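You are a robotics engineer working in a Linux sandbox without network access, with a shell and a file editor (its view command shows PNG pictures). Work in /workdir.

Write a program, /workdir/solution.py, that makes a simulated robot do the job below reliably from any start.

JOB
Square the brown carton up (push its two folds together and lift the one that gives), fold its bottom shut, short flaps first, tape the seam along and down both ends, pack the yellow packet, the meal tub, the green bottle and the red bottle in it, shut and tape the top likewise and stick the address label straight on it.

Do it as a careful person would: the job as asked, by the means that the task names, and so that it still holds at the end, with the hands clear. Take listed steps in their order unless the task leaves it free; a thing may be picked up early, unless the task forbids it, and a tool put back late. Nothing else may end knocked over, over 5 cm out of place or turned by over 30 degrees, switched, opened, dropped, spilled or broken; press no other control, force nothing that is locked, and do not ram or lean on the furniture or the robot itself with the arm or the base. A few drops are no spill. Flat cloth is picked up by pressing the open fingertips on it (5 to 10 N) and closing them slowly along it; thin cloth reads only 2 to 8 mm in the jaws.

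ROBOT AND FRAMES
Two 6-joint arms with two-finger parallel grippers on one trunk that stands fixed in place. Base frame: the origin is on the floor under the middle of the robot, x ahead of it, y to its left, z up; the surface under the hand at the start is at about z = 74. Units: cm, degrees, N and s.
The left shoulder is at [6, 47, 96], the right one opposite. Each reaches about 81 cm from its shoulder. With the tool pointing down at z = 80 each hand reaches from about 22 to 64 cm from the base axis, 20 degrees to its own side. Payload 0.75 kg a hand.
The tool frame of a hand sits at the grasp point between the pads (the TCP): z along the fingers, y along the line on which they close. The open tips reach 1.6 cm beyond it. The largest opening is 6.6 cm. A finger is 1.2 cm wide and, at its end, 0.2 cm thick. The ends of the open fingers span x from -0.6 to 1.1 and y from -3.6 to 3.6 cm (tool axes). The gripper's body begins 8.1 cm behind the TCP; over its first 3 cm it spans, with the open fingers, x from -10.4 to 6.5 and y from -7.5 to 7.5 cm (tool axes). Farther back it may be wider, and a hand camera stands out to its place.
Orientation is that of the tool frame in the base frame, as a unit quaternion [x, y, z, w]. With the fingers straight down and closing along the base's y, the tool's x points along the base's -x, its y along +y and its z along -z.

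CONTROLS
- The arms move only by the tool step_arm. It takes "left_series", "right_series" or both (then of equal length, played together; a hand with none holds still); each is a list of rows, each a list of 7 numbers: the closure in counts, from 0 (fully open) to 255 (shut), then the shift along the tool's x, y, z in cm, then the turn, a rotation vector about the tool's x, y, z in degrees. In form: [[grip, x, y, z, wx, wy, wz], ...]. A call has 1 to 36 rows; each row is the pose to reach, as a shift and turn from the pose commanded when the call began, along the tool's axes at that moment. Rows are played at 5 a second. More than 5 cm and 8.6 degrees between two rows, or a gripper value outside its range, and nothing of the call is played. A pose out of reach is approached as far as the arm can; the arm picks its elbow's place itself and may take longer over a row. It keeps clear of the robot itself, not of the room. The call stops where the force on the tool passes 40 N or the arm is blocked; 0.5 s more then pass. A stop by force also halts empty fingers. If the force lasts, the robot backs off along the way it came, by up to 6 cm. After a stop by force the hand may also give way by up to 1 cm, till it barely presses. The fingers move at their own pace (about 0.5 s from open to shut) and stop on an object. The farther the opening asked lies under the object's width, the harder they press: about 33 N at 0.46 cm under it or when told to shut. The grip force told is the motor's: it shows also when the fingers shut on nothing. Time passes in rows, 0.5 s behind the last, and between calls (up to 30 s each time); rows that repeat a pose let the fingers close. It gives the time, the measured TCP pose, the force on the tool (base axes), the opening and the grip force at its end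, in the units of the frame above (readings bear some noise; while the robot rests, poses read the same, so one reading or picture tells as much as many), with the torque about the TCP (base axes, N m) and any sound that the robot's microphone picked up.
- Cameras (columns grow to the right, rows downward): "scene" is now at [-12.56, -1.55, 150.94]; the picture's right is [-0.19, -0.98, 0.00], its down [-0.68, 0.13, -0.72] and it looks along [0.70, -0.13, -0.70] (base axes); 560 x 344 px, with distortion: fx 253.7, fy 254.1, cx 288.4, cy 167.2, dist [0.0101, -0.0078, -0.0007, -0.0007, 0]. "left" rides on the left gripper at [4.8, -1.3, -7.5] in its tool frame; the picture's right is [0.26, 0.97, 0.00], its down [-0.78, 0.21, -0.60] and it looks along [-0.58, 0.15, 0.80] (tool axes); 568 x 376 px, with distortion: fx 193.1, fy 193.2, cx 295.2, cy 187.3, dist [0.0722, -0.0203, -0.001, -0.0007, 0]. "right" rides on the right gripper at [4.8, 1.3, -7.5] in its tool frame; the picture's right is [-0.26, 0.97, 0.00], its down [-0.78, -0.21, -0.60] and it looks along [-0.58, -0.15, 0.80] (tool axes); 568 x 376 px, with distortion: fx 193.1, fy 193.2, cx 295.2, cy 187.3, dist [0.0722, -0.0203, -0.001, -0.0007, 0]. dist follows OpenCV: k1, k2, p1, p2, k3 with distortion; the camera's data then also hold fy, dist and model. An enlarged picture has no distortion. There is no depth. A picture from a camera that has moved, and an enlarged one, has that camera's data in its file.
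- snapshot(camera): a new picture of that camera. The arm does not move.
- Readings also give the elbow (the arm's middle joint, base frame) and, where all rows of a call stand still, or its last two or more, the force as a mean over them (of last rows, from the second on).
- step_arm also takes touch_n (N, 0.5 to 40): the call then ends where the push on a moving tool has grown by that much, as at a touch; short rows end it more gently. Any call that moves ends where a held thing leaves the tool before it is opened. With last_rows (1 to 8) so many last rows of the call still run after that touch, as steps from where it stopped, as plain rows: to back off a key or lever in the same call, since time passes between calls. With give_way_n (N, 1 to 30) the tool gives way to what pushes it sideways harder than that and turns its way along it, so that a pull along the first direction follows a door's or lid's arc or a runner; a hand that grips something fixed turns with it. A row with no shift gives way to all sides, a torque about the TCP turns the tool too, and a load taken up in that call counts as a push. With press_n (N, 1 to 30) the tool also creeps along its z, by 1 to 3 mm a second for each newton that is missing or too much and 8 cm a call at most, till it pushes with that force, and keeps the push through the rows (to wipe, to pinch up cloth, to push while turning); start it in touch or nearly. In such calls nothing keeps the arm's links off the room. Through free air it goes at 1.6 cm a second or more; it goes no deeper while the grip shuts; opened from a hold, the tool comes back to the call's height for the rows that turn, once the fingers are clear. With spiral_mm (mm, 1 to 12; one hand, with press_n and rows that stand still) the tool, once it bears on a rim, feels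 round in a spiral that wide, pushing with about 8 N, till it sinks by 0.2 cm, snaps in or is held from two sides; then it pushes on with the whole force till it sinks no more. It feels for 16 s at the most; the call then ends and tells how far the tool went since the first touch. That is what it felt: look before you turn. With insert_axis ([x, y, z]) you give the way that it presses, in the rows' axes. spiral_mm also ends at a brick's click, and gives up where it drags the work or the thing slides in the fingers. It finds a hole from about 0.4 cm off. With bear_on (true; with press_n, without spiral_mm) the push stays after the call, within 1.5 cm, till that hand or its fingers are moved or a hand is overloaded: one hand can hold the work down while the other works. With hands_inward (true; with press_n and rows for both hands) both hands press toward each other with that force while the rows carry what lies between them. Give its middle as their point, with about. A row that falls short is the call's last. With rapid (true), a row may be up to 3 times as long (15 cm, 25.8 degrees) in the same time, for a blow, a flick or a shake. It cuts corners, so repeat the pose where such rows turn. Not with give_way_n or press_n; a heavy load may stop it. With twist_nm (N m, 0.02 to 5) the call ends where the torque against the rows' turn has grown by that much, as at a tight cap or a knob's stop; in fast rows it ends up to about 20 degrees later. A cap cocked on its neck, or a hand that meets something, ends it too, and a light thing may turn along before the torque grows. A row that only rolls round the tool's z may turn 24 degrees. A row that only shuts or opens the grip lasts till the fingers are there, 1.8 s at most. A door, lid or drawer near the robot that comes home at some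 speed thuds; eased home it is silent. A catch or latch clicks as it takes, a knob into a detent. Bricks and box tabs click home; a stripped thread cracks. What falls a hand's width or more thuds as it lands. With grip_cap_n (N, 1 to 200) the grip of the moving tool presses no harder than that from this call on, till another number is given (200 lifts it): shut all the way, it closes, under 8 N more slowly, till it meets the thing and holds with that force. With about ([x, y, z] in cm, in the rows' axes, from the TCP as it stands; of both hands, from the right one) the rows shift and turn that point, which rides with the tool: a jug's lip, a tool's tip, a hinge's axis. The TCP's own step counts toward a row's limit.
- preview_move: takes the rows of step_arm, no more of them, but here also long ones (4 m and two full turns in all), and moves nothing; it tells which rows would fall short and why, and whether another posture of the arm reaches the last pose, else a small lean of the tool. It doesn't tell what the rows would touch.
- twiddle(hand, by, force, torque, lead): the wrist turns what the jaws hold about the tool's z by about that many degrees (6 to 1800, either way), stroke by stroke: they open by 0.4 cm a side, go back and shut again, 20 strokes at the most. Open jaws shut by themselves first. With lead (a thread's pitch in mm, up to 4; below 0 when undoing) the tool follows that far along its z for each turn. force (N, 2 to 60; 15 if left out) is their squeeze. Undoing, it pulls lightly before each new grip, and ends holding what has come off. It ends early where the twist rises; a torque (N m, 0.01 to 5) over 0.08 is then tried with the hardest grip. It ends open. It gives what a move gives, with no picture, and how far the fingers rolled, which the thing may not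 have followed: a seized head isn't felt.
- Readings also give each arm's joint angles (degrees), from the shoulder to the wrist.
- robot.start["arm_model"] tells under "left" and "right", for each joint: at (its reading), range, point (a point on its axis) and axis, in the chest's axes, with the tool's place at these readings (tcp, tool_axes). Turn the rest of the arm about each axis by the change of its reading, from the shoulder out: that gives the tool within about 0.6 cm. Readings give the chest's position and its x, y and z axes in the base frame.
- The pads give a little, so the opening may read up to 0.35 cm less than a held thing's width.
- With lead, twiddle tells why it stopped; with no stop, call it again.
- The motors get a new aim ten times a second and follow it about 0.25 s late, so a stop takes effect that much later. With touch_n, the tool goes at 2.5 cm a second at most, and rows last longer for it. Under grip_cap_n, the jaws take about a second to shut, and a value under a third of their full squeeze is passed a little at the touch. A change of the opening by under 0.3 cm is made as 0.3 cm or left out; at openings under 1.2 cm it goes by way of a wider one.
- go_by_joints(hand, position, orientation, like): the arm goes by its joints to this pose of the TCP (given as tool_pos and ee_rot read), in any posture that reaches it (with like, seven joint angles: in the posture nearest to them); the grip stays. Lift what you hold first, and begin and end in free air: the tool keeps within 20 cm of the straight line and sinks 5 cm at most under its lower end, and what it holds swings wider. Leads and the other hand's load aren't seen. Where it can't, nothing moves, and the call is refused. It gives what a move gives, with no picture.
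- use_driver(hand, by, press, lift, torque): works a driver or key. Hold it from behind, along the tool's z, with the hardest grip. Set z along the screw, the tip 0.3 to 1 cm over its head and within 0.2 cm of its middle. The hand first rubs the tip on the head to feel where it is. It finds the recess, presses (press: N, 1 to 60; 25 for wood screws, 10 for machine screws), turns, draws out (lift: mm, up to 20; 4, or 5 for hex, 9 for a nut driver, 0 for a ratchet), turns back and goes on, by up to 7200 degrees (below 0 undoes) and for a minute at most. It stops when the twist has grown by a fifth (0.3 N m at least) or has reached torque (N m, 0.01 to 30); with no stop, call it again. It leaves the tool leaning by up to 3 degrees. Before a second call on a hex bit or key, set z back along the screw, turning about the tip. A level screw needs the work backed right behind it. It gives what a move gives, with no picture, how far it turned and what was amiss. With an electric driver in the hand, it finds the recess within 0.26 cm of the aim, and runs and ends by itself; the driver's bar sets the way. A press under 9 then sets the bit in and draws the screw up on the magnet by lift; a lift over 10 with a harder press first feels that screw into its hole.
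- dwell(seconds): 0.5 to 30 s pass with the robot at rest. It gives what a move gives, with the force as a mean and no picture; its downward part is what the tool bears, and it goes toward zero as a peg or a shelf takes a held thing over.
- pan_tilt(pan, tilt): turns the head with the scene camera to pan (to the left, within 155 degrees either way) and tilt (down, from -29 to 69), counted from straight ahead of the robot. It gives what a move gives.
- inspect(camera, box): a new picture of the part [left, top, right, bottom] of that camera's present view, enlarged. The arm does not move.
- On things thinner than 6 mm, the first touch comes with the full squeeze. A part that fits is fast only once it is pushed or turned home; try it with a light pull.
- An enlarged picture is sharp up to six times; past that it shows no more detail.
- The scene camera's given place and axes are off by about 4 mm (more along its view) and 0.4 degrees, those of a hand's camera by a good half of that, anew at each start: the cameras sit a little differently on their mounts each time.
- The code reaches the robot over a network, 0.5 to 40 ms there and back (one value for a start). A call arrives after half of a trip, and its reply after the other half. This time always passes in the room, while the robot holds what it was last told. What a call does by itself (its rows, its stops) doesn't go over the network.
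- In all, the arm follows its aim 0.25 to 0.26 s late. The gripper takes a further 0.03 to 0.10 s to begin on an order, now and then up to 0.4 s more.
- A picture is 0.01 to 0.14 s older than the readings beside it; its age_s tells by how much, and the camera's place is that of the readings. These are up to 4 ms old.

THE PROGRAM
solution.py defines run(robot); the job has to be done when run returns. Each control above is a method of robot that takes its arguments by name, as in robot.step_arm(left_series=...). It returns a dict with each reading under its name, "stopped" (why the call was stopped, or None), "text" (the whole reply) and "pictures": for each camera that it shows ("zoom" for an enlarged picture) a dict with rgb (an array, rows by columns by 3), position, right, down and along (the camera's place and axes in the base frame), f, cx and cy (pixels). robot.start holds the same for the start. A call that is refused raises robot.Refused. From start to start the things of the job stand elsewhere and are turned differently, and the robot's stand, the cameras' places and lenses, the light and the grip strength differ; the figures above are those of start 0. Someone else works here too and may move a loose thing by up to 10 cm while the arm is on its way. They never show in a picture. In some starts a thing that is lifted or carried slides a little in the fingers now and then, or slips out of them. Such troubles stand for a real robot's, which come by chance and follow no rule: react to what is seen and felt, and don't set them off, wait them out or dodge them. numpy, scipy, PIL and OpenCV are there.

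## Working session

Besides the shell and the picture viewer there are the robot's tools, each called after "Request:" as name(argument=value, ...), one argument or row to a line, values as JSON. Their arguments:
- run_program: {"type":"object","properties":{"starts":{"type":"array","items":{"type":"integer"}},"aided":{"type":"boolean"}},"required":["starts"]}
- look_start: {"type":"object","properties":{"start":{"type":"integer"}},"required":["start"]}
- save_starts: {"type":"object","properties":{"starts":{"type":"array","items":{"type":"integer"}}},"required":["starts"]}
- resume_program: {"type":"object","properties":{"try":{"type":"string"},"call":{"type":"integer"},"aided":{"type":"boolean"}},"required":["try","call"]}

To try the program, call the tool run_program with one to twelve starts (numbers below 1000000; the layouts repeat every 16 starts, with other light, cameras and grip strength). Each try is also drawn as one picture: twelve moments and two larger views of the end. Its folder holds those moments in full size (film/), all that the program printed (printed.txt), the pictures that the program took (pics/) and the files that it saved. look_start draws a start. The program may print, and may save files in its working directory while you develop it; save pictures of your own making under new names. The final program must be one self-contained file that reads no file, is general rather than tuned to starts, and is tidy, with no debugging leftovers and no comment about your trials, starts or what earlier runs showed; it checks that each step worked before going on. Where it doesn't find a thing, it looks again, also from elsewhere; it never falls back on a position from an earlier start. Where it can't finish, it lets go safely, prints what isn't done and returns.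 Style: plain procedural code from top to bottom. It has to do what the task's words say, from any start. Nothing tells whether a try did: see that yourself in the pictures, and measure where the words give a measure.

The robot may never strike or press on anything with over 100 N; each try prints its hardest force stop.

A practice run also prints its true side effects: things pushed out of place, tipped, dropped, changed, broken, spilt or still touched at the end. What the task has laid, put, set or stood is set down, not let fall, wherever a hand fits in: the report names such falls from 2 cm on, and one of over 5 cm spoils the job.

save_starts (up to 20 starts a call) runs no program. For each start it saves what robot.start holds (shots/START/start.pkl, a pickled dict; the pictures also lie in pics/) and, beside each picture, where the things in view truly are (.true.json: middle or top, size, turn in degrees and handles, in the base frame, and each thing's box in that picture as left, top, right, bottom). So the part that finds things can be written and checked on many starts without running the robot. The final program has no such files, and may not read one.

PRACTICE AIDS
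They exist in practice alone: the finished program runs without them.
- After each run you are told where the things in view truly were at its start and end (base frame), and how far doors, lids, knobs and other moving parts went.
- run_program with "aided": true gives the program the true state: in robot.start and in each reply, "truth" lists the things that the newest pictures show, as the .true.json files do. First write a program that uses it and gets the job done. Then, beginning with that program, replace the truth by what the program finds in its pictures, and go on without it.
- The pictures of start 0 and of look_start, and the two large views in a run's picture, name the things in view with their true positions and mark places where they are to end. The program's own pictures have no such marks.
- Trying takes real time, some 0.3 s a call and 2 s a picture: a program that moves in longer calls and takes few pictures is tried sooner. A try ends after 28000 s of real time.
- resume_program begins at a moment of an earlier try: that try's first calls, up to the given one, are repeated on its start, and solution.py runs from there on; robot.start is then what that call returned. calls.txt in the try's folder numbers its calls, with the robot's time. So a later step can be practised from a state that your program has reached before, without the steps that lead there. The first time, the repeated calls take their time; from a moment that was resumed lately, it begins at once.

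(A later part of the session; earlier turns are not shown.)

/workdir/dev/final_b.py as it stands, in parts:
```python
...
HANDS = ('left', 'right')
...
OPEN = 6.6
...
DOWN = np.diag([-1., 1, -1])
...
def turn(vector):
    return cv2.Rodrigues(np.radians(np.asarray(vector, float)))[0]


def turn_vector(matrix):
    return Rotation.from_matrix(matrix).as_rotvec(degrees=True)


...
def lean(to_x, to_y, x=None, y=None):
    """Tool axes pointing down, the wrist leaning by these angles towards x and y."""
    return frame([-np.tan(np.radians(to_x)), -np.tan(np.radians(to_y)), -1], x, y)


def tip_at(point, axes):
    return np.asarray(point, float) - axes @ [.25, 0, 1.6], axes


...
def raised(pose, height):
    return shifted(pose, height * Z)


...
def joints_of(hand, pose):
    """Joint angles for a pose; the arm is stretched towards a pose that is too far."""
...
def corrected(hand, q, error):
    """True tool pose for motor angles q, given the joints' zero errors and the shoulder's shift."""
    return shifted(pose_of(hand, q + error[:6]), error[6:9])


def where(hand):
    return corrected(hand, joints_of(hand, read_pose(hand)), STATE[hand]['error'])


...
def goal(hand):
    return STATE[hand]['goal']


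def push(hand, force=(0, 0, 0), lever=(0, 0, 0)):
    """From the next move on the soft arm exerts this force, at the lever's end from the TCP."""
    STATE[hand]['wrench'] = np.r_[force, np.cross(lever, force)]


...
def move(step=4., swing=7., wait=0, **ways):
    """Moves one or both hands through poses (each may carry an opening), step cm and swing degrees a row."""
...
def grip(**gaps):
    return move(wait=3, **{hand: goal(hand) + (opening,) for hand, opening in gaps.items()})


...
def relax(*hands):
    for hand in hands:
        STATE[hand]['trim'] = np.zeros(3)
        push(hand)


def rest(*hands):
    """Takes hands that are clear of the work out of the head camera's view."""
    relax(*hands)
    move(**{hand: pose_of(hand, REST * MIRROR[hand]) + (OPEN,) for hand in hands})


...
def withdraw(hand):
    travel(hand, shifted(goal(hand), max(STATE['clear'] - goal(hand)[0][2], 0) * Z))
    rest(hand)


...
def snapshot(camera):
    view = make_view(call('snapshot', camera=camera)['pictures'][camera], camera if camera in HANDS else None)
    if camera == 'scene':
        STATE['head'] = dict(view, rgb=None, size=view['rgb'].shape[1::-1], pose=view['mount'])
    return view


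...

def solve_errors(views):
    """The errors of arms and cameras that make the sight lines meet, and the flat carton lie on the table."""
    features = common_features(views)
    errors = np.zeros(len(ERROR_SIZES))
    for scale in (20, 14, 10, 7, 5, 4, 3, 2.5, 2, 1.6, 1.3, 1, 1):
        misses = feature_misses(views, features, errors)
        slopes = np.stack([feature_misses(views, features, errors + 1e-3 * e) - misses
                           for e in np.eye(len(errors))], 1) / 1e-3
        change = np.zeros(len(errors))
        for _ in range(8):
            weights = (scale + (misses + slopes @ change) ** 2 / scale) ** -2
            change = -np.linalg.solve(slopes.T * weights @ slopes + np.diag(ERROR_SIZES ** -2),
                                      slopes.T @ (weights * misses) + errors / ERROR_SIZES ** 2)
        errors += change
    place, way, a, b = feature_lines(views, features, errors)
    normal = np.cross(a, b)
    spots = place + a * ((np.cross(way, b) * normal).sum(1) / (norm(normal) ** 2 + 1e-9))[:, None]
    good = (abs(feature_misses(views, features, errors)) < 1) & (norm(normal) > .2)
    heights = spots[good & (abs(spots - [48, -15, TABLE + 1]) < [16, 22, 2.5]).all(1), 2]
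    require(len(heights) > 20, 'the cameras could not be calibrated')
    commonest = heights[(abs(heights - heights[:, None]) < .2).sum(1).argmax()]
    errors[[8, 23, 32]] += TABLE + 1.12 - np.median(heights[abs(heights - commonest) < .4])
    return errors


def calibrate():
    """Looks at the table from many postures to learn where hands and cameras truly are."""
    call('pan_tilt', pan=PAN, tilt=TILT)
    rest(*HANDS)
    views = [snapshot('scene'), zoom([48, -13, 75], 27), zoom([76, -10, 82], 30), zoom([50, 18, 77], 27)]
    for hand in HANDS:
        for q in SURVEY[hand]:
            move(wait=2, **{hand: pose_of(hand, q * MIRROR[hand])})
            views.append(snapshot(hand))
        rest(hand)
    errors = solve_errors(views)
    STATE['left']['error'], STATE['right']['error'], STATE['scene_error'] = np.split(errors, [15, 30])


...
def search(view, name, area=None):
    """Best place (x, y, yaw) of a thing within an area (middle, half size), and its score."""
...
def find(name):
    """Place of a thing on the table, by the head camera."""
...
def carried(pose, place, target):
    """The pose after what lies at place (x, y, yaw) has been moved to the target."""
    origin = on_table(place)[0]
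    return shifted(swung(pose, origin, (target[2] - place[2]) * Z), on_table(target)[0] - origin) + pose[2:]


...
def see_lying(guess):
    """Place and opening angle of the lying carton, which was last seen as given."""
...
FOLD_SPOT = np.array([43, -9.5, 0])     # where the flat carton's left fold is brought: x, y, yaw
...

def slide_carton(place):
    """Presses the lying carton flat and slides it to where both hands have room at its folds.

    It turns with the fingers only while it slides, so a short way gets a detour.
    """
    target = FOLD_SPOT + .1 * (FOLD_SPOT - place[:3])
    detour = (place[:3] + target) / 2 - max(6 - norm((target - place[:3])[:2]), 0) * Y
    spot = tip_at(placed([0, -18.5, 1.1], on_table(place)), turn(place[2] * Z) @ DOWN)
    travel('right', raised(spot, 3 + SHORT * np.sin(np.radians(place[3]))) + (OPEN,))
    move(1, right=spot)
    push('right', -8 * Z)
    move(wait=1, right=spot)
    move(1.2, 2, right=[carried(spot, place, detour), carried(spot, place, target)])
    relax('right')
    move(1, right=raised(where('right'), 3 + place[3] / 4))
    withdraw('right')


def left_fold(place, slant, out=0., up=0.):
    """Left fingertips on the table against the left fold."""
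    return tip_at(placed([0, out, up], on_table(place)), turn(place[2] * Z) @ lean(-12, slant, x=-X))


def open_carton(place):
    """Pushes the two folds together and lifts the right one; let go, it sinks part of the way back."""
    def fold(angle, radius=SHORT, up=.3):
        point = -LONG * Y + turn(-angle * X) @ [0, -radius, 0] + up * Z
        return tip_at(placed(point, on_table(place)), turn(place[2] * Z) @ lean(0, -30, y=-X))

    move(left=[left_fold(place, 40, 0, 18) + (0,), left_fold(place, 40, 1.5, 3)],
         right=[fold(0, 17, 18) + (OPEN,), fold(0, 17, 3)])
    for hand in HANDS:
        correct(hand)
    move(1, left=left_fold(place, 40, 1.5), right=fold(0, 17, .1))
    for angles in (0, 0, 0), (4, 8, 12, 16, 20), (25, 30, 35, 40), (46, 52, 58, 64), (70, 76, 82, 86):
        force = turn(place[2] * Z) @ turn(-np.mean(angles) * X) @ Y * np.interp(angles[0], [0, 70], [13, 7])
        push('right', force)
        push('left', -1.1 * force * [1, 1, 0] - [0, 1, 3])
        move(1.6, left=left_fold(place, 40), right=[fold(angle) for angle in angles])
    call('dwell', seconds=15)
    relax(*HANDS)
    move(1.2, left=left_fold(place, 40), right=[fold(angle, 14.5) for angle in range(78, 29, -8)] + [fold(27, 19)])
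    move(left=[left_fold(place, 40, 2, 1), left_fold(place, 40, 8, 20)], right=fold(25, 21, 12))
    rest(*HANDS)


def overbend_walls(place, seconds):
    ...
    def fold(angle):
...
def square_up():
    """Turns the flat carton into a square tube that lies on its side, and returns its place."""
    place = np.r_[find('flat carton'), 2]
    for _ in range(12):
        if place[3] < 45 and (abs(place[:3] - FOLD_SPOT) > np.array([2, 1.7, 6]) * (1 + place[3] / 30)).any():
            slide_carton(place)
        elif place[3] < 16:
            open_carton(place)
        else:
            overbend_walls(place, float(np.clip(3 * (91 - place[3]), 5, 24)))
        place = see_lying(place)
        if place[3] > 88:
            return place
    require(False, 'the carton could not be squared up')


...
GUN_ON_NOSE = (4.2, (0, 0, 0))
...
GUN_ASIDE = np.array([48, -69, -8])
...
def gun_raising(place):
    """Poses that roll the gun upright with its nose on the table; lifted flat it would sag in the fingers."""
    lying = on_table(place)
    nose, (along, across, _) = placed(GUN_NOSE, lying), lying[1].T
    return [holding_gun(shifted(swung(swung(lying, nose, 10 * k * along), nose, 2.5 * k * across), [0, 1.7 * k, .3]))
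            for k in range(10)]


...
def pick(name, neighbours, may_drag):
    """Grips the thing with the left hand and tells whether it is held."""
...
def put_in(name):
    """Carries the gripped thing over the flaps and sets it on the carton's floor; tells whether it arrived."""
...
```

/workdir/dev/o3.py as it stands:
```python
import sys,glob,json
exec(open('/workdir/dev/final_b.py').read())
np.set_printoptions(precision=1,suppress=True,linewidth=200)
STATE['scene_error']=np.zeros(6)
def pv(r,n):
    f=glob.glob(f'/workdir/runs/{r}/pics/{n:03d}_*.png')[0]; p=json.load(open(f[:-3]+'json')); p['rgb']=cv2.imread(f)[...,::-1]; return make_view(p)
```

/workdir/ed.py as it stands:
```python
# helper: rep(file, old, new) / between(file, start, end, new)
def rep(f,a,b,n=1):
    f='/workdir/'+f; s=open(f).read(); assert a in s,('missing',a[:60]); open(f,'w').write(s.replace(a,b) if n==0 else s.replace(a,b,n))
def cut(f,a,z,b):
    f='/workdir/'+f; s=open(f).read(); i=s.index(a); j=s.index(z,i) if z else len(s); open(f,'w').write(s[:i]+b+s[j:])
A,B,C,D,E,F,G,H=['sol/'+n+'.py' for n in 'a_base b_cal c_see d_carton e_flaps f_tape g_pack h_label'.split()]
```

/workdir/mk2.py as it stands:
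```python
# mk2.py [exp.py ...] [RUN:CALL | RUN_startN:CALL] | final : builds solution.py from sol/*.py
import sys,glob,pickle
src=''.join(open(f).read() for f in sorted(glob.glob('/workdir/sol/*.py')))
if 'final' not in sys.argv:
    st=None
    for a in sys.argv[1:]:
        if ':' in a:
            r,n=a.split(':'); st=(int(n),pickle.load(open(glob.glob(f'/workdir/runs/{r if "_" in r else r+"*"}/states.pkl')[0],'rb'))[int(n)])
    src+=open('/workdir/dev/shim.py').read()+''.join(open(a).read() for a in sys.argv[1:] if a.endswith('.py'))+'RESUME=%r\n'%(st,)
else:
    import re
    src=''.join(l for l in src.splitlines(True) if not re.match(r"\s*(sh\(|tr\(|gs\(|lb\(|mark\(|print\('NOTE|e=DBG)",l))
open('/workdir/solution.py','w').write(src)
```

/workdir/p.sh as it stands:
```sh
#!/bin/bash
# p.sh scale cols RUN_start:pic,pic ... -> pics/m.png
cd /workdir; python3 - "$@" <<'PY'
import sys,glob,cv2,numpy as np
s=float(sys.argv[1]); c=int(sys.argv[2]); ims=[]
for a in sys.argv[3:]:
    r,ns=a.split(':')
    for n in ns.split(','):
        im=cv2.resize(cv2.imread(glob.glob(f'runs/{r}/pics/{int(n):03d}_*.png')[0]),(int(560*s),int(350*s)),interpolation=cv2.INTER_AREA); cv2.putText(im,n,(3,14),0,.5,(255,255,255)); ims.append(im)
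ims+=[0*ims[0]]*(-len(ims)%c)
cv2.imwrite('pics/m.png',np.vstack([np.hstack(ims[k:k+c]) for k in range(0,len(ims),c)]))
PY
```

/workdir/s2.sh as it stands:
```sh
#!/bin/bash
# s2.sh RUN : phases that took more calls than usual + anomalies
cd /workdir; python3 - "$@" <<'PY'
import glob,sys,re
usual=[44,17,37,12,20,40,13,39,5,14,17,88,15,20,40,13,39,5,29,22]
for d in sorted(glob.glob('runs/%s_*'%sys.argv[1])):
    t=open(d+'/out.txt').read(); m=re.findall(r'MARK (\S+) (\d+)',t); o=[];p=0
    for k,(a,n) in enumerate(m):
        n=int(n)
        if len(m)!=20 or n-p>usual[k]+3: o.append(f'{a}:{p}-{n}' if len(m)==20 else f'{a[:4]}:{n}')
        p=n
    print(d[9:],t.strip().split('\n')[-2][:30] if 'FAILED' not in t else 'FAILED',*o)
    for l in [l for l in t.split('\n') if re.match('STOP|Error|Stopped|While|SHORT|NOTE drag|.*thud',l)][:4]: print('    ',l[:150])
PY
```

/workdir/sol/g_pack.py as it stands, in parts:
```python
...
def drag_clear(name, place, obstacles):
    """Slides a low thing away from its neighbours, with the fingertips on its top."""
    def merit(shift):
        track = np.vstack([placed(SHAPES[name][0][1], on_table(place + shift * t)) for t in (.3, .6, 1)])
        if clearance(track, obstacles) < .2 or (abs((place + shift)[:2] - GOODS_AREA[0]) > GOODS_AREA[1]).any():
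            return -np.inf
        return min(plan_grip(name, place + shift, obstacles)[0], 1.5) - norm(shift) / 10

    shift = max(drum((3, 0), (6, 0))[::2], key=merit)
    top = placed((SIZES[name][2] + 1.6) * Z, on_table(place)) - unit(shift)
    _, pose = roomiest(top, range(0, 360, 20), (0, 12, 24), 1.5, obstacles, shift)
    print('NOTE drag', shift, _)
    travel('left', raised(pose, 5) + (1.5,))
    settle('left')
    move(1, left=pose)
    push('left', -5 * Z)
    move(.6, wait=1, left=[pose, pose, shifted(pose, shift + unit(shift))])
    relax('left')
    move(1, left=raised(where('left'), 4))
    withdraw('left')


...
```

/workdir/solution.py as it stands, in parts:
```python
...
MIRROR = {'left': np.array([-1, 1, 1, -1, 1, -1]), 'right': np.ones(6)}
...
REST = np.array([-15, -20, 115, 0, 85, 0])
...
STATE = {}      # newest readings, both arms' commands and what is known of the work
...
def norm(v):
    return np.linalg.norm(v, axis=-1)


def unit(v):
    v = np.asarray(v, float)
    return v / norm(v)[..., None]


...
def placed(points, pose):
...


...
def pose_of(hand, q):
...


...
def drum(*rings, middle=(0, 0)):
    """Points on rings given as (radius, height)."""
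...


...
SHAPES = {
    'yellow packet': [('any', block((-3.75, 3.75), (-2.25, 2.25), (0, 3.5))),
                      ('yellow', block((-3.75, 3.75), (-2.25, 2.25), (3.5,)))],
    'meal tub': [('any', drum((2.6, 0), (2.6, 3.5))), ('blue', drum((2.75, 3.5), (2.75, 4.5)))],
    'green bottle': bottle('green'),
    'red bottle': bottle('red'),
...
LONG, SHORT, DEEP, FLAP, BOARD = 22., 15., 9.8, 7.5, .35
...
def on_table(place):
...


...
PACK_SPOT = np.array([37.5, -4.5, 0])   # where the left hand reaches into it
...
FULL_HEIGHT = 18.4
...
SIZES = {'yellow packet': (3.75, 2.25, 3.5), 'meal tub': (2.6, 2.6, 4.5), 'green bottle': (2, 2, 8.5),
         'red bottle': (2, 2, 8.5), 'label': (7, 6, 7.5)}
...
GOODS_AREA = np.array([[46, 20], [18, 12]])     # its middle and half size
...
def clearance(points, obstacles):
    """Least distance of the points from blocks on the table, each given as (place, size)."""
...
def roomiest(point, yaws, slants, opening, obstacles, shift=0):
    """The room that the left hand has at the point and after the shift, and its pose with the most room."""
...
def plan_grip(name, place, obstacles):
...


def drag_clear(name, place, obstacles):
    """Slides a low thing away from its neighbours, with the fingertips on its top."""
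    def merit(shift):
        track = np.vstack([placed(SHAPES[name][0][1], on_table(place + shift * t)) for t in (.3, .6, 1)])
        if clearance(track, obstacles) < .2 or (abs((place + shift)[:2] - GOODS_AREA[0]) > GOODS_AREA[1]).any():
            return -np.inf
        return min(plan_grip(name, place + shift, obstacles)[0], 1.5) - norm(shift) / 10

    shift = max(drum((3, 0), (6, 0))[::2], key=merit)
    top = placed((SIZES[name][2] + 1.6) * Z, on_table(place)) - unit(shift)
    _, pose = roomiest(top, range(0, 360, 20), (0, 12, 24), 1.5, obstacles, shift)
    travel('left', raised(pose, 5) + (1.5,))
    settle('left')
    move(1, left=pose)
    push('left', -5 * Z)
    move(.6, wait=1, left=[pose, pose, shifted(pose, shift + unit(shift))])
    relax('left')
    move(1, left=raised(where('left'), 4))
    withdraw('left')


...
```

View /workdir/pics/m.png

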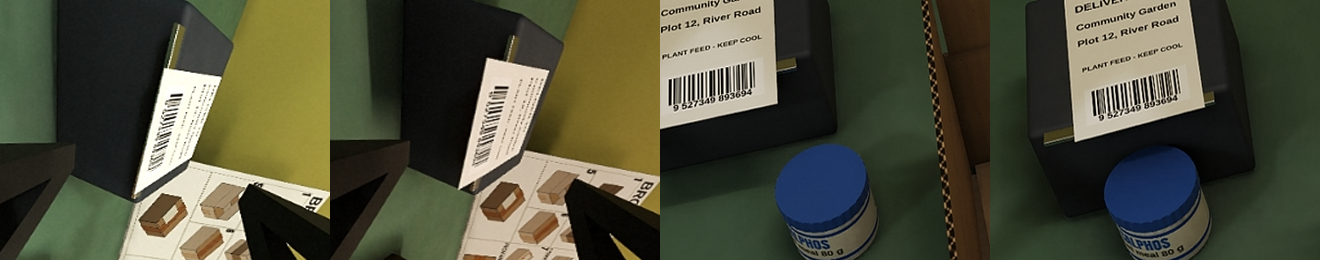

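```bash
cd /workdir && cat > /tmp/e.py <<'EOF'
exec(open('ed.py').read())
cut(G,"def drag_clear(","    print('NOTE drag'",'''def drag_clear(name, place, obstacles):
    """Slides a low thing away from its neighbours, with the fingertips on its top."""
    def room(shift):
        return min(clearance(placed(SHAPES[name][0][1] * [1, 1, 0], on_table(place + shift)), obstacles), .5)

    def merit(shift):
        squeeze = max(room(0) - room(shift * t) for t in (0, .3, .6, 1))
        outside = np.maximum(abs((place + shift)[:2] - GOODS_AREA[0]) - GOODS_AREA[1], 0).sum()
        return min(plan_grip(name, place + shift, obstacles)[0], 1.5) - norm(shift) / 10 - 10 * squeeze - outside

    shift = max(drum((3, 0), (6, 0))[::2], key=merit)
    top = placed((SIZES[name][2] + 1.6) * Z, on_table(place))
    for ahead in -1, 0, 1:
        free, pose = roomiest(top + ahead * unit(shift), range(0, 360, 20), (0, 12, 24, 36), 1.5, obstacles, shift)
        if free > 0:
            break
''')
rep(G,"print('NOTE drag', shift, _)","print('NOTE drag', shift, free, ahead)")
EOF
python3 /tmp/e.py; python3 mk2.py; cat > /tmp/a.py <<'EOF'
exec(open('/workdir/solution.py').read())
print=builtins.print
STATE['left']=dict(goal=pose_of('left',REST*MIRROR['left']))
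class E(Exception): pass
def travel(h,p,*a): print('   pose',p[0].round(1),'z',p[1][:,2].round(2)); raise E
for tub in (47.2,18.5),(48.6,17),(48.6,13),(46,9),(40,7):
    ob=[((32.4,18.3,0),SIZES['green bottle']),((31.8,25.7,0),SIZES['red bottle']),((54.7,17.1,2),SIZES['label']),(PACK_SPOT,(LONG / 2 + BOARD, SHORT / 2 + BOARD, FULL_HEIGHT))]
    print(tub,plan_grip('meal tub',np.r_[tub,0],ob)[0])
    try: drag_clear('meal tub',np.r_[tub,0],ob)
    except E: pass
EOF
python3 /tmp/a.py; ./p.sh .42 6 095_start224:253,255,398,402,415,431
```

```text
(47.2, 18.5) -0.7186115644893691
NOTE drag [-2.43  1.76  0.  ] 0.0 1
   pose [46.4 19.1 85.1] z [ 0.  0. -1.]
(48.6, 17) -2.0654094772623504
NOTE drag [-1.85  5.71  0.  ] -1.4187960967324127 1
   pose [48.3 18.  85.1] z [ 0.  0. -1.]
(48.6, 13) 0.08105607767863976
NOTE drag [-2.43 -1.76  0.  ] -0.712090790713777 1
   pose [47.8 12.4 85.1] z [ 0.  0. -1.]
(46, 9) 0.22780280165704467
NOTE drag [-2.43  1.76  0.  ] -0.7532210295233508 1
   pose [45.2  9.6 85.1] z [ 0.  0. -1.]
(40, 7) 0.1563608295118506
NOTE drag [-2.43  1.76  0.  ] 1.246603338524925 -1
   pose [40.8  6.4 85.1] z [-0.1  -0.58 -0.81]
```

View /workdir/pics/m.png

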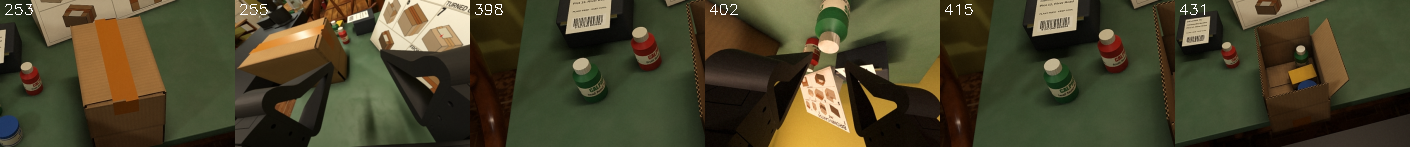

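Request:
run_program(
  starts=[61005,224,5004],
  aided=true,
)

```text
start 61005: the program ran to its end; ended at 928 s after 510 calls; force stops 0; side effects: none; picture: runs/096_start61005/film.png
truly, at the start (base frame, cm): brown carton middle [42.6, -5.6, 74.2], turned -82.0 degrees; yellow packet middle [64.5, 26.9, 75.7], turned 161.0 degrees; brown carton inside top [38.0, -6.3, 81.8], turned -82.0 degrees; meal tub middle [37.5, 11.3, 76.2], turned 160.0 degrees; green bottle middle [39.0, 22.0, 78.2], turned 0.0 degrees; red bottle middle [39.4, 29.5, 78.2], turned -41.0 degrees; address label middle [51.6, 14.9, 81.5], turned -91.0 degrees; brown carton left bottom flap middle [33.5, -3.4, 74.8], turned to 0.0 degrees (shut 90.0, open 0.0); brown carton front bottom flap middle [33.6, -6.9, 74.2], turned to 0.0 degrees (shut 90.0, open 0.0); brown carton left wall middle [42.1, -2.1, 74.8], turned to 2.0 degrees (shut 90.0, open 0.0); label feeder middle [54.2, 14.8, 77.7], turned -91.0 degrees; brown carton back bottom flap middle [35.8, -21.8, 75.1], turned to 0.0 degrees (shut 90.0, open 0.0); brown carton left top flap middle [50.8, -0.9, 74.8], turned to 0.0 degrees (shut 90.0, open 0.0); brown carton back wall middle [44.8, -20.4, 75.1], turned to 178.0 degrees (shut 90.0, open 0.0); brown carton front top flap middle [51.7, -4.3, 74.2], turned to 0.0 degrees (shut 90.0, open 0.0); brown carton back top flap middle [53.8, -19.1, 75.1], turned to 0.0 degrees (shut 90.0, open 0.0)
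truly, at the end (base frame, cm): brown carton middle [42.3, 0.0, 79.5], turned -3.0 degrees; address label middle [42.1, -4.3, 85.0], turned -93.0 degrees; red tape gun middle [49.6, -40.0, 76.9], turned 19.0 degrees
truly, parts that move: brown carton left bottom flap turns from 90 (shut) to 0 (open) degrees: 0 at the start, 0 to 90.7 on the way, 89.7 at the end; brown carton front bottom flap turns from 90 (shut) to 0 (open) degrees: 0 at the start, -1.5 to 90.3 on the way, 90 at the end; brown carton left wall turns from 90 (shut) to 0 (open) degrees: 2 at the start, 2 to 135 on the way, 89.1 at the end; brown carton back bottom flap turns from 90 (shut) to 0 (open) degrees: 0 at the start, -1.5 to 90.3 on the way, 90 at the end; brown carton left top flap turns from 90 (shut) to 0 (open) degrees: 0 at the start, -0.5 to 96 on the way, 89.9 at the end; brown carton back wall turns from 90 (shut) to 0 (open) degrees: 178 at the start, 45 to 178 on the way, 90.9 at the end; brown carton front top flap turns from 90 (shut) to 0 (open) degrees: 0 at the start, -1.7 to 90.3 on the way, 90.2 at the end; brown carton back top flap turns from 90 (shut) to 0 (open) degrees: 0 at the start, -40.5 to 90.3 on the way, 90.1 at the end

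start 224: the program ran to its end; ended at 954 s after 530 calls; force stops 1, the hardest at 49 N; side effects: none; picture: runs/096_start224/film.png
truly, at the start (base frame, cm): brown carton middle [46.9, -6.2, 74.2], turned -105.0 degrees; yellow packet middle [48.5, 30.7, 75.7], turned -106.0 degrees; brown carton inside top [42.3, -5.0, 81.8], turned -105.0 degrees; meal tub middle [40.2, 18.0, 76.2], turned 96.0 degrees; green bottle middle [47.9, 21.9, 78.2], turned -126.0 degrees; red bottle middle [52.5, 12.1, 78.2], turned -118.0 degrees; address label middle [62.0, 21.0, 81.5], turned -93.0 degrees; brown carton back bottom flap middle [34.1, -18.2, 75.1], turned to 0.0 degrees (shut 90.0, open 0.0); brown carton front bottom flap middle [38.1, -3.8, 74.2], turned to 0.0 degrees (shut 90.0, open 0.0); brown carton left bottom flap middle [39.4, -0.5, 74.8], turned to 0.0 degrees (shut 90.0, open 0.0); brown carton back wall middle [42.9, -20.7, 75.1], turned to 178.0 degrees (shut 90.0, open 0.0); brown carton left wall middle [47.8, -2.8, 74.8], turned to 2.0 degrees (shut 90.0, open 0.0); label feeder middle [64.5, 20.8, 77.7], turned -93.0 degrees; brown carton back top flap middle [51.7, -23.1, 75.1], turned to 0.0 degrees (shut 90.0, open 0.0); brown carton front top flap middle [55.7, -8.6, 74.2], turned to 0.0 degrees (shut 90.0, open 0.0); brown carton left top flap middle [56.2, -5.1, 74.8], turned to 0.0 degrees (shut 90.0, open 0.0)
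truly, at the end (base frame, cm): brown carton middle [43.4, 0.2, 79.5], turned -8.0 degrees; address label middle [42.8, -3.8, 85.0], turned -98.0 degrees; red tape gun middle [50.9, -46.0, 76.9], turned -14.0 degrees
truly, parts that move: brown carton back bottom flap turns from 90 (shut) to 0 (open) degrees: 0 at the start, -1.5 to 90.4 on the way, 90 at the end; brown carton front bottom flap turns from 90 (shut) to 0 (open) degrees: 0 at the start, -1.5 to 90.3 on the way, 90 at the end; brown carton left bottom flap turns from 90 (shut) to 0 (open) degrees: 0 at the start, 0 to 108.8 on the way, 89.7 at the end; brown carton back wall turns from 90 (shut) to 0 (open) degrees: 178 at the start, 45 to 178 on the way, 91 at the end; brown carton left wall turns from 90 (shut) to 0 (open) degrees: 2 at the start, 2 to 135 on the way, 89 at the end; brown carton back top flap turns from 90 (shut) to 0 (open) degrees: 0 at the start, -40.3 to 90.4 on the way, 89.9 at the end; brown carton front top flap turns from 90 (shut) to 0 (open) degrees: 0 at the start, -2.1 to 90.3 on the way, 90.2 at the end; brown carton left top flap turns from 90 (shut) to 0 (open) degrees: 0 at the start, -0.1 to 97.7 on the way, 89.9 at the end

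start 5004: the program ran to its end; ended at 936 s after 507 calls; force stops 0; side effects: none; picture: runs/096_start5004/film.png
truly, at the start (base frame, cm): brown carton middle [45.0, -4.0, 74.2], turned -90.0 degrees; yellow packet middle [41.3, 27.4, 75.7], turned -143.0 degrees; brown carton inside top [40.3, -4.0, 81.8], turned -90.0 degrees; meal tub middle [46.5, 11.5, 76.2], turned 140.0 degrees; green bottle middle [33.4, 18.3, 78.2], turned -108.0 degrees; red bottle middle [32.8, 25.7, 78.2], turned -63.0 degrees; address label middle [56.0, 17.0, 81.5], turned -90.0 degrees; brown carton front bottom flap middle [35.9, -4.0, 74.2], turned to 0.0 degrees (shut 90.0, open 0.0); brown carton left bottom flap middle [36.3, -0.5, 74.8], turned to 0.0 degrees (shut 90.0, open 0.0); label feeder middle [58.6, 17.0, 77.7], turned -90.0 degrees; brown carton back bottom flap middle [35.9, -19.0, 75.1], turned to 0.0 degrees (shut 90.0, open 0.0); brown carton left wall middle [45.0, -0.5, 74.8], turned to 2.0 degrees (shut 90.0, open 0.0); brown carton back wall middle [45.0, -19.0, 75.1], turned to 178.0 degrees (shut 90.0, open 0.0); brown carton left top flap middle [53.7, -0.5, 74.8], turned to 0.0 degrees (shut 90.0, open 0.0); brown carton front top flap middle [54.1, -4.0, 74.2], turned to 0.0 degrees (shut 90.0, open 0.0); brown carton back top flap middle [54.1, -19.0, 75.1], turned to 0.0 degrees (shut 90.0, open 0.0)
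truly, at the end (base frame, cm): brown carton middle [42.9, -0.1, 79.5], turned -5.0 degrees; address label middle [42.6, -4.5, 85.0], turned -96.0 degrees; red tape gun middle [46.2, -42.5, 76.9], turned 11.0 degrees
truly, parts that move: brown carton front bottom flap turns from 90 (shut) to 0 (open) degrees: 0 at the start, 0 to 90.3 on the way, 90 at the end; brown carton left bottom flap turns from 90 (shut) to 0 (open) degrees: 0 at the start, 0 to 90 on the way, 89.7 at the end; brown carton back bottom flap turns from 90 (shut) to 0 (open) degrees: 0 at the start, -0.4 to 90.3 on the way, 90 at the end; brown carton left wall turns from 90 (shut) to 0 (open) degrees: 2 at the start, 2 to 135 on the way, 89 at the end; brown carton back wall turns from 90 (shut) to 0 (open) degrees: 178 at the start, 45 to 178 on the way, 91 at the end; brown carton left top flap turns from 90 (shut) to 0 (open) degrees: 0 at the start, -1.5 to 97.6 on the way, 89.9 at the end; brown carton front top flap turns from 90 (shut) to 0 (open) degrees: 0 at the start, -1.6 to 90.3 on the way, 90.2 at the end; brown carton back top flap turns from 90 (shut) to 0 (open) degrees: 0 at the start, -40.6 to 90.3 on the way, 90.1 at the end
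```

```bash
cd /workdir && ./s2.sh 096; cat >> dev/o3.py <<'EOF'
import pickle
MT={}
for f in sorted(glob.glob('/workdir/runs/096_start61005/v0[0-4]*.pk')):
    v=pickle.load(open(f,'rb'))
    if v['hand']: MT[v['hand']]=v['mount']
def cal_views(r):
    vs=[]
    for f in sorted(glob.glob(f'/workdir/runs/{r}/pics/*.png'))[3:25]:
        v=pv(r,int(f.split('/')[-1][:3])); h=f.split('_')[-1][:-4]
        if h in HANDS:
            U,_,V=np.linalg.svd(v['mount'][1]@MT[h][1].T); R=U@V
            v.update(hand=h,joints=joints_of(h,(v['mount'][0]-R@MT[h][0],R)),mount=MT[h])
        vs.append(v)
    return vs
EOF
cat > /tmp/a.py <<'EOF'
exec(open('/workdir/dev/o3.py').read())
import inspect
src=open('/workdir/dev/final_b.py').read(); s=src[src.index('def solve_errors'):src.index('def calibrate')].replace('return errors','return errors,heights,commonest,spots[good]'); exec(s)
from multiprocessing import Pool
def f(r): return r,solve_errors(cal_views(r))
rs=[d.split('/')[-1] for k in ('087','094','095','096','086','085') for d in sorted(glob.glob(f'/workdir/runs/{k}_*'))]
cv2.setNumThreads(0)
res=dict(Pool(4).map(f,rs)); pickle.dump(res,open('/workdir/dev/cal.pk','wb'))
for r in '095_start61005','096_start61005','095_start221':
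    e,h,c,_=res[r]; print(r,e[[8,23,32]].round(2),len(h),round(c,2),np.histogram(h,np.arange(73,77,.2))[0])
print(sorted(round(v[0][32],1) for v in res.values()))
EOF
OMP_NUM_THREADS=1 OPENBLAS_NUM_THREADS=1 python3 /tmp/a.py | sed 's/np.float64//g; s/[()]//g'
```

```text
start224 The carton is packed, taped an packed:253-350
     STOP 212 ['seal:1311', 'lay_gun:1132', 'roll_gun_down:1123', 'release_gun:1074', 'grip:278', 'send_rows:222'] row 1 (right hand): the force on the too
start5004 The carton is packed, taped an
start61005 The carton is packed, taped an
095_start61005 [-0.4 -0.1 -1.2] 277 75.92 [  0   0   0   0   0   0   0   2   2   2   7  15  37  52 112  34   8   2   2]
096_start61005 [-0.  -0.1 -0.7] 320 75.47 [  0   0   0   0   1   0   0   2   4   8  13  70 135  60  18   3   0   3   0]
095_start221 [-0.1  0.1  0.5] 277 74.84 [  0   0   1   2   3   7   7  28  58 113  23  12   6   9   5   1   0   1   0]
[-1.2, -0.9, -0.8, -0.8, -0.8, -0.7, -0.7, -0.6, -0.6, -0.6, -0.5, -0.5, -0.5, -0.5, -0.5, -0.4, -0.4, -0.4, -0.4, -0.3, -0.3, -0.3, -0.3, -0.3, -0.3, -0.3, -0.2, -0.2, -0.1, -0.1, -0.1, -0.1, -0.1, -0.1, -0.1, -0.0, 0.0, 0.0, 0.1, 0.1, 0.1, 0.2, 0.2, 0.2, 0.3, 0.3, 0.3, 0.3, 0.3, 0.5, 0.5, 0.5, 0.8]
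```

```bash
cd /workdir && cat > /tmp/a.py <<'EOF'
exec(open('/workdir/dev/o3.py').read())
res=pickle.load(open('/workdir/dev/cal.pk','rb'))
P=[('left',left_fold(FOLD_SPOT,40)),('right',tip_at([43,-28,75.1],DOWN)),('right',tip_at([43,-47,74.3],lean(0,-30,y=-X)))]
for a,b in ('095_start61005','096_start61005'),('095_start224','096_start224'),('095_start5004','096_start5004'):
    o=[]
    for h,p in P:
        s=slice(0,15) if h=='left' else slice(15,30); q=joints_of(h,p)
        u,v=corrected(h,q,res[a][0][s]),corrected(h,q,res[b][0][s]); o+=[u[0]-v[0],turn_vector(u[1]@v[1].T)]
    print(a,*o,res[a][0][30:]-res[b][0][30:])
print(res['095_start61005'][0]); print(res['096_start61005'][0])
L=pickle.load(open('/workdir/runs/096_start224/log.pkl','rb'))
for n,name,kw,r,fr in L[207:215]: print(n,name,fr[-2],r['right_tool_pos'],r['right_force'],r['right_finger_gap'],r['right_joint angles'])
EOF
python3 /tmp/a.py; grep -c "" runs/096_start61005/out.txt; grep "MARK" runs/096_start61005/out.txt | head -4
```

```text
095_start61005 [ 0.  -0.  -0.2] [-0.1 -0.1 -0.1] [ 0.1 -0.  -0. ] [0. 0. 0.] [ 0.1 -0.  -0. ] [0.  0.1 0. ] [-0.1  0.  -0.5 -0.  -0.2 -0. ]
095_start224 [0.  0.1 0.1] [0.  0.1 0. ] [ 0.1 -0.1  0.1] [ 0. -0. -0.] [ 0.1 -0.1  0.1] [-0.  0. -0.] [-0.1 -0.   0.4  0.   0.1 -0. ]
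095_start5004 [-0.2  0.  -0. ] [-0.  -0.1 -0.1] [-0.2  0.1 -0. ] [-0.  -0.1  0. ] [-0.3  0.1 -0. ] [-0.1 -0.1  0. ] [ 0.2 -0.1  0.3  0.1  0.2  0. ]
[ 1.  -0.3 -0.1 -3.5  1.5  1.5  0.7  0.1 -0.4 -0.3  0.2  0.4  0.1  0.2 -0.   0.7 -0.2  0.4 -1.9 -0.5  1.1  0.3  0.  -0.2  0.1 -0.3  0.1 -0.2 -0.   0.  -0.5 -0.1 -1.2  0.3  0.1 -0.1]
[ 1.1 -0.2 -0.1 -3.6  1.4  1.5  0.6  0.1 -0.  -0.3  0.2  0.5  0.   0.1 -0.   0.5 -0.2  0.4 -2.  -0.5  1.   0.2  0.1 -0.1  0.1 -0.3  0.1 -0.2 -0.   0.  -0.4 -0.1 -0.7  0.3  0.3 -0.1]
208 step_arm lay_gun:1129 [44.81, -59.8, 87.68] [-6.4, 5.5, 0.7] 2.11 [-40.6, 56.7, 0.0, 76.2, 62.5, 118.7, -23.5]
209 step_arm lay_gun:1131 [44.75, -60.48, 85.24] [-4.5, 5.6, 1.4] 1.95 [-41.2, 61.1, 0.0, 72.7, 61.5, 119.0, -25.7]
210 step_arm roll_gun_down:1119 [43.27, -67.72, 75.75] [-2.3, 6.2, 13.8] 1.92 [-28.4, 36.7, 0.0, 97.3, -1.9, 50.8, -20.9]
211 step_arm roll_gun_down:1121 [43.28, -67.73, 75.71] [-6.1, 8.4, 27.8] 1.92 [-28.3, 36.6, 0.0, 97.5, -2.1, 50.3, -20.9]
212 step_arm grip:278 [43.52, -66.28, 75.9] [-0.2, -1.6, 0.1] 5.08 [-26.8, 36.2, 0.0, 97.9, -1.2, 51.3, -20.7]
213 step_arm grip:278 [43.62, -66.9, 75.79] [-12.1, 18.8, 19.8] 5.3 [-26.9, 36.4, 0.0, 97.9, -2.7, 50.2, -20.3]
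214 step_arm release_gun:1075 [43.03, -69.68, 83.09] [1.4, -0.5, -3.3] 5.54 [-29.9, 28.2, 0.0, 95.5, -4.2, 59.3, -20.5]
215 step_arm travel:312 [43.01, -69.97, 102.85] [1.8, -0.7, -2.4] 5.54 [-30.0, 17.2, 0.0, 73.1, -4.0, 92.7, -21.1]
173
MARK calibrate 44 79.2
MARK slide_gun 60 102.2
MARK square 96 210.6
MARK erect_carton 108 238.6
```

```bash
cd /workdir && cat > dev/an15.py <<'EOF'
exec(open('/workdir/dev/o3.py').read())
for k in sys.argv[1:]:
  for d in sorted(glob.glob(f'/workdir/runs/{k}_*')):
    L=pickle.load(open(d+'/log.pkl','rb')); S=pickle.load(open(d+'/states.pkl','rb')); o=[]
    for i,(n,name,kw,r,fr) in enumerate(L):
        if len(fr)>1 and 'roll_gun_down' in fr[-2] and 'release_gun' in ' '.join(L[i+1][4]):
            STATE.update(pickle.loads(S[n])[0]); o.append(f"{(where('right')[0]-goal('right')[0])[2]:.1f} s{STATE['slip']} F{r['right_force'][2]:.0f}/{norm(L[i+1][3]['right_force']):.0f}")
    print(d[14:],*o,sep=' | ')
EOF
python3 dev/an15.py 093 096
```

```text
093_start204 | 0.3 s[-0.5  3.3  0. ] F17/25 | 0.2 s[-0.6  3.4  0. ] F18/27 | 0.2 s[-0.6  3.3  0. ] F18/25
093_start208 | 0.1 s[-0.4  1.3  0. ] F20/32 | 0.0 s[-0.3  1.3  0.1] F19/27 | 0.3 s[-0.6 -0.4  0.2] F20/32
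093_start209 | -0.2 s[0.4 1.1 0. ] F5/3 | -0.1 s[-0.   5.5  0. ] F9/3 | -0.0 s[-0.2  2.6  0.2] F8/3
093_start32 | 0.3 s[-0.3  2.   0. ] F16/15 | 0.2 s[-0.5 -2.1  0.1] F11/16 | 0.4 s[-0.3 -2.1  0. ] F16/12
096_start224 | 0.2 s[-0.6 -1.3  0.1] F28/2 | 0.4 s[-0.7  3.9  0. ] F12/20
096_start5004 | 0.3 s[-0.3 -2.4  0. ] F11/12 | 0.3 s[-0.4 -2.9  0. ] F13/16
096_start61005 | -0.3 s[-0.  -1.9  0.4] F15/4 | -0.3 s[0.1 0.6 0. ] F17/3
```

```bash
cd /workdir && cat > /tmp/e.py <<'EOF'
exec(open('ed.py').read())
rep(F,"""    relax('right')
    STATE['right']['load'] = GUN_ON_NOSE
    move(3, 5, right=gun_raising(GUN_ASIDE)[::-1])""","""    relax('right')
    STATE['right']['load'] = GUN_ON_NOSE
    STATE['slip'][0] = max(STATE['slip'][0], .2)    # keeps the fingertips off the table
    move(3, 5, right=gun_raising(GUN_ASIDE)[::-1])""")
cut(D,"def slide_carton(","def open_carton(",'''def left_fold(place, slant, out=0., up=0.):
    """Left fingertips on the table against the left fold."""
    return tip_at(placed([0, out, up], on_table(place)), turn(place[2] * Z) @ lean(-12, slant, x=-X))


def slide_carton(place):
    """Presses the lying carton flat and slides it to where both hands have room at its folds.

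    Under one hand it hardly turns, so the left hand joins in once the carton is clear of the goods.
    """
    both = place[1] < FOLD_SPOT[1] + 4
    target = FOLD_SPOT + .1 * (FOLD_SPOT - place[:3])
    spots = {'right': tip_at(placed([0, -29 if both else -18.5, 1.1], on_table(place)), turn(place[2] * Z) @ DOWN)}
    if both:
        spots['left'] = left_fold(place, 40, -4, .9)
    for hand, spot in spots.items():
        travel(hand, raised(spot, 3 + SHORT * np.sin(np.radians(place[3]))) + (0 if both else OPEN,))
        move(1, **{hand: spot})
        push(hand, -8 * Z)
        move(wait=1, **{hand: spot})
    move(1.2, 2, wait=1, **{hand: carried(spot, place, target) for hand, spot in spots.items()})
    relax(*spots)
    move(1, **{hand: raised(where(hand), 3 + place[3] / 4) for hand in spots})
    for hand in spots:
        withdraw(hand)


''')
rep(D,"    for _ in range(12):\n        if place[3] < 45","    for _ in range(16):\n        if place[3] < 45")
EOF
python3 /tmp/e.py; cat > dev/x7.py <<'EOF'
def main():
    place=np.r_[find('flat carton'),2]; home=FOLD_SPOT.copy()
    for t in [home,(39,-11,14),home,(47,-8,-14),home,(43,-12,0),home,(40.5,-9.5,0),home]:
        FOLD_SPOT[:]=t; slide_carton(place); place=see_lying(place); print('SL',t,place.round(1))
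    print('SL',square_up())
EOF
python3 mk2.py dev/x7.py 096_start61005:60; grep "MARK spread" runs/096_start5004/out.txt
```

```text
MARK spread 255 496.1
```

Request:
resume_program(
  try="096_start61005",
  call=60,
  aided=true,
)

```text
start 61005: the program ran to its end; ended at 408 s after 142 calls; force stops 0; side effects: none; picture: runs/097_start61005/film.png
truly, at the start (base frame, cm): brown carton middle [42.6, -5.6, 74.2], turned -82.0 degrees; yellow packet middle [64.5, 26.9, 75.7], turned 161.0 degrees; brown carton inside top [38.0, -6.3, 81.8], turned -82.0 degrees; meal tub middle [37.5, 11.3, 76.2], turned 160.0 degrees; green bottle middle [39.0, 22.0, 78.2], turned 0.0 degrees; red bottle middle [39.4, 29.5, 78.2], turned -41.0 degrees; address label middle [51.6, 14.9, 81.5], turned -91.0 degrees; brown carton left bottom flap middle [33.5, -3.4, 74.8], turned to 0.0 degrees (shut 90.0, open 0.0); brown carton front bottom flap middle [33.6, -6.9, 74.2], turned to 0.0 degrees (shut 90.0, open 0.0); brown carton left wall middle [42.1, -2.1, 74.8], turned to 2.0 degrees (shut 90.0, open 0.0); label feeder middle [54.2, 14.8, 77.7], turned -91.0 degrees; brown carton back bottom flap middle [35.8, -21.8, 75.1], turned to 0.0 degrees (shut 90.0, open 0.0); brown carton left top flap middle [50.8, -0.9, 74.8], turned to 0.0 degrees (shut 90.0, open 0.0); brown carton back wall middle [44.8, -20.4, 75.1], turned to 178.0 degrees (shut 90.0, open 0.0); brown carton front top flap middle [51.7, -4.3, 74.2], turned to 0.0 degrees (shut 90.0, open 0.0); brown carton back top flap middle [53.8, -19.1, 75.1], turned to 0.0 degrees (shut 90.0, open 0.0)
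truly, at the end (base frame, cm): brown carton middle [44.4, -20.4, 74.2], turned -88.0 degrees; yellow packet middle [64.5, 26.9, 75.7], turned 161.0 degrees; meal tub middle [37.5, 11.3, 76.2], turned 160.0 degrees; green bottle middle [39.0, 22.0, 78.2], turned 0.0 degrees; red bottle middle [39.4, 29.5, 78.2], turned -41.0 degrees; address label middle [51.6, 14.9, 81.5], turned -91.0 degrees; brown carton right bottom flap middle [36.0, -31.4, 81.8], turned to 0.1 degrees (shut 90.0, open 0.0); brown carton right wall middle [44.8, -31.2, 81.9], turned to 92.9 degrees (shut 90.0, open 0.0); brown carton back bottom flap middle [35.3, -19.9, 89.5], turned to 0.0 degrees (shut 90.0, open 0.0); red tape gun middle [47.9, -68.2, 76.9], turned -8.0 degrees; brown carton right top flap middle [53.5, -30.9, 81.8], turned to 0.0 degrees (shut 90.0, open 0.0); brown carton back wall middle [44.4, -19.6, 89.5], turned to 87.1 degrees (shut 90.0, open 0.0); brown carton back top flap middle [53.5, -19.4, 89.5], turned to 0.0 degrees (shut 90.0, open 0.0); brown carton front bottom flap middle [35.3, -20.7, 74.2], turned to 0.2 degrees (shut 90.0, open 0.0)
truly, parts that move: brown carton left bottom flap turns from 90 (shut) to 0 (open) degrees: 0 at the start, 0 to 0 on the way, 0 at the end; brown carton front bottom flap turns from 90 (shut) to 0 (open) degrees: 0 at the start, 0 to 0.2 on the way, 0.2 at the end; brown carton left wall turns from 90 (shut) to 0 (open) degrees: 2 at the start, 2 to 135 on the way, 92.9 at the end; brown carton back bottom flap turns from 90 (shut) to 0 (open) degrees: 0 at the start, 0 to 0 on the way, 0 at the end; brown carton left top flap turns from 90 (shut) to 0 (open) degrees: 0 at the start, 0 to 0 on the way, 0 at the end; brown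 carton back wall turns from 90 (shut) to 0 (open) degrees: 178 at the start, 45 to 178 on the way, 87.1 at the end; brown carton front top flap turns from 90 (shut) to 0 (open) degrees: 0 at the start, 0 to 0.5 on the way, 0.5 at the end; brown carton back top flap turns from 90 (shut) to 0 (open) degrees: 0 at the start, 0 to 0 on the way, 0 at the end
```

```bash
cd /workdir && grep "SL\|STOP\|Error\|REACH\|SHORT" runs/097*/out.txt | cut -c1-140; cat > dev/x7.py <<'EOF'
def main():
    global drum
    d=drum; drum=lambda *r,**k: np.array([[1.7,6.6,0]]) if r==((3,0),(6,0)) else d(*r,**k)
    v=snapshot('scene'); ob=[(search(v,o)[0],SIZES[o]) for o in('label','green bottle')]
    drag_clear('meal tub',find('meal tub'),ob); drum=d
    for k in range(4):
        print('SL',find('meal tub'),find('label'))
        if pick('meal tub',['green bottle','red bottle','label'],True): print('SL',put_in('meal tub')); break
        grip(left=OPEN); withdraw('left')
    rest('left'); print('SL',find('label'))
EOF
N=$(grep "MARK spread" runs/096_start5004/out.txt | cut -d' ' -f3); python3 mk2.py dev/x7.py 096_start5004:$N; echo $N
```

```text
SL [43.  -9.5  0. ] [43.2 -9.9 -1.9  2.2]
SL (39, -11, 14) [ 39.5 -10.5  12.8   1.7]
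SL [43.  -9.5  0. ] [ 41.2 -10.2   4.    1.4]
REACH left 103 slide_carton:765 [-47.  79.  19. -34.  55. -22.] 60.8
REACH left 104 slide_carton:767 [-47.  78.  19. -34.  55. -22.] 60.7
SL (47, -8, -14) [ 46.2  -7.8 -13.3   1.8]
REACH left 114 slide_carton:762 [-49.  73.  31. -35.  48. -21.] 59.7
REACH left 115 slide_carton:764 [-49.  73.  31. -35.  48. -21.] 59.7
REACH left 116 slide_carton:765 [-49.  72.  34. -35.  45. -23.] 59.4
SL [43.  -9.5  0. ] [44.5 -8.7 -2.5  2. ]
REACH left 129 slide_carton:765 [-56.  76.  25. -20.  41. -49.] 60.1
REACH left 130 slide_carton:767 [-56.  75.  26. -20.  41. -49.] 60.0
SL (43, -12, 0) [ 44.3 -11.8  -2.8   1.7]
REACH left 139 travel:312 [-54.  76.  19. -21.  49. -45.] 60.5
REACH left 140 slide_carton:762 [-54.  79.  19. -23.  46. -44.] 60.7
REACH left 141 slide_carton:764 [-54.  79.  19. -23.  46. -44.] 60.7
REACH left 142 slide_carton:765 [-54.  73.  31. -24.  39. -42.] 59.7
SL [43.  -9.5  0. ] [ 43.2 -10.3   0.4   1.8]
SL (40.5, -9.5, 0) [41.  -9.3 -0.4  1.7]
SL [43.  -9.5  0. ] [42.4 -9.7  1.   1.4]
SL [44.22 -9.49  0.96 93.91]
255
```

Request:
resume_program(
  try="096_start5004",
  call=255,
)

```text
start 5004: the program ran to its end; ended at 561 s after 50 calls; force stops 0; side effects: none; picture: runs/098_start5004/film.png
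truly, at the start (base frame, cm): brown carton middle [45.0, -4.0, 74.2], turned -90.0 degrees; yellow packet middle [41.3, 27.4, 75.7], turned -143.0 degrees; brown carton inside top [40.3, -4.0, 81.8], turned -90.0 degrees; meal tub middle [46.5, 11.5, 76.2], turned 140.0 degrees; green bottle middle [33.4, 18.3, 78.2], turned -108.0 degrees; red bottle middle [32.8, 25.7, 78.2], turned -63.0 degrees; address label middle [56.0, 17.0, 81.5], turned -90.0 degrees; brown carton front bottom flap middle [35.9, -4.0, 74.2], turned to 0.0 degrees (shut 90.0, open 0.0); brown carton left bottom flap middle [36.3, -0.5, 74.8], turned to 0.0 degrees (shut 90.0, open 0.0); label feeder middle [58.6, 17.0, 77.7], turned -90.0 degrees; brown carton back bottom flap middle [35.9, -19.0, 75.1], turned to 0.0 degrees (shut 90.0, open 0.0); brown carton left wall middle [45.0, -0.5, 74.8], turned to 2.0 degrees (shut 90.0, open 0.0); brown carton back wall middle [45.0, -19.0, 75.1], turned to 178.0 degrees (shut 90.0, open 0.0); brown carton left top flap middle [53.7, -0.5, 74.8], turned to 0.0 degrees (shut 90.0, open 0.0); brown carton front top flap middle [54.1, -4.0, 74.2], turned to 0.0 degrees (shut 90.0, open 0.0); brown carton back top flap middle [54.1, -19.0, 75.1], turned to 0.0 degrees (shut 90.0, open 0.0)
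truly, at the end (base frame, cm): brown carton middle [37.1, 3.0, 79.5], turned 0.0 degrees; yellow packet middle [41.3, 27.4, 75.7], turned -143.0 degrees; meal tub middle [34.8, -8.5, 76.9], turned 62.0 degrees; green bottle middle [33.4, 18.3, 78.2], turned -108.0 degrees; red bottle middle [32.8, 25.7, 78.2], turned -63.0 degrees; address label middle [56.0, 17.0, 81.5], turned -90.0 degrees; red tape gun middle [48.6, -68.5, 76.9], turned -8.0 degrees; brown carton back top flap middle [37.7, -14.8, 87.7], turned to -40.2 degrees (shut 90.0, open 0.0)
truly, parts that move: brown carton front bottom flap turns from 90 (shut) to 0 (open) degrees: 0 at the start, 0 to 90.3 on the way, 90 at the end; brown carton left bottom flap turns from 90 (shut) to 0 (open) degrees: 0 at the start, 0 to 90 on the way, 89.7 at the end; brown carton back bottom flap turns from 90 (shut) to 0 (open) degrees: 0 at the start, -0.4 to 90.3 on the way, 89.9 at the end; brown carton left wall turns from 90 (shut) to 0 (open) degrees: 2 at the start, 2 to 135 on the way, 87.4 at the end; brown carton back wall turns from 90 (shut) to 0 (open) degrees: 178 at the start, 45 to 178 on the way, 92.6 at the end; brown carton left top flap turns from 90 (shut) to 0 (open) degrees: 0 at the start, 0 to 0 on the way, -0 at the end; brown carton front top flap turns from 90 (shut) to 0 (open) degrees: 0 at the start, -1.6 to 2.1 on the way, 0.2 at the end; brown carton back top flap turns from 90 (shut) to 0 (open) degrees: 0 at the start, -40.6 to 2.6 on the way, -40.2 at the end
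```

```bash
cd /workdir && grep "SL\|STOP\|Error\|REACH\|SHORT\|NOTE" runs/098*/out.txt | cut -c1-140; sed -i 's/left_fold(place, 40, -4, .9)/left_fold(place, 46, -3, .9)/' sol/d_carton.py
```

```text
NOTE drag [1.7 6.6 0. ] -0.5953878801310628 1
SL [48.2  18.45  0.  ] [56.04 17.02  0.41]
NOTE meal tub room -0.5 [-39.  37.  95.  24.  34. -57.]
NOTE drag [-2.43  1.76  0.  ] 0.1895259478999014 1
SL [44.96 20.59  0.  ] [56.09 17.02 -0.05]
NOTE meal tub room 1.2 [-35.  30. 109.   5.  20.  -9.]
NOTE approach 289 meal tub [ 0.1 -0.1  0. ] 0.81
SL True
SL [56.05 17.02 -0.08]
```

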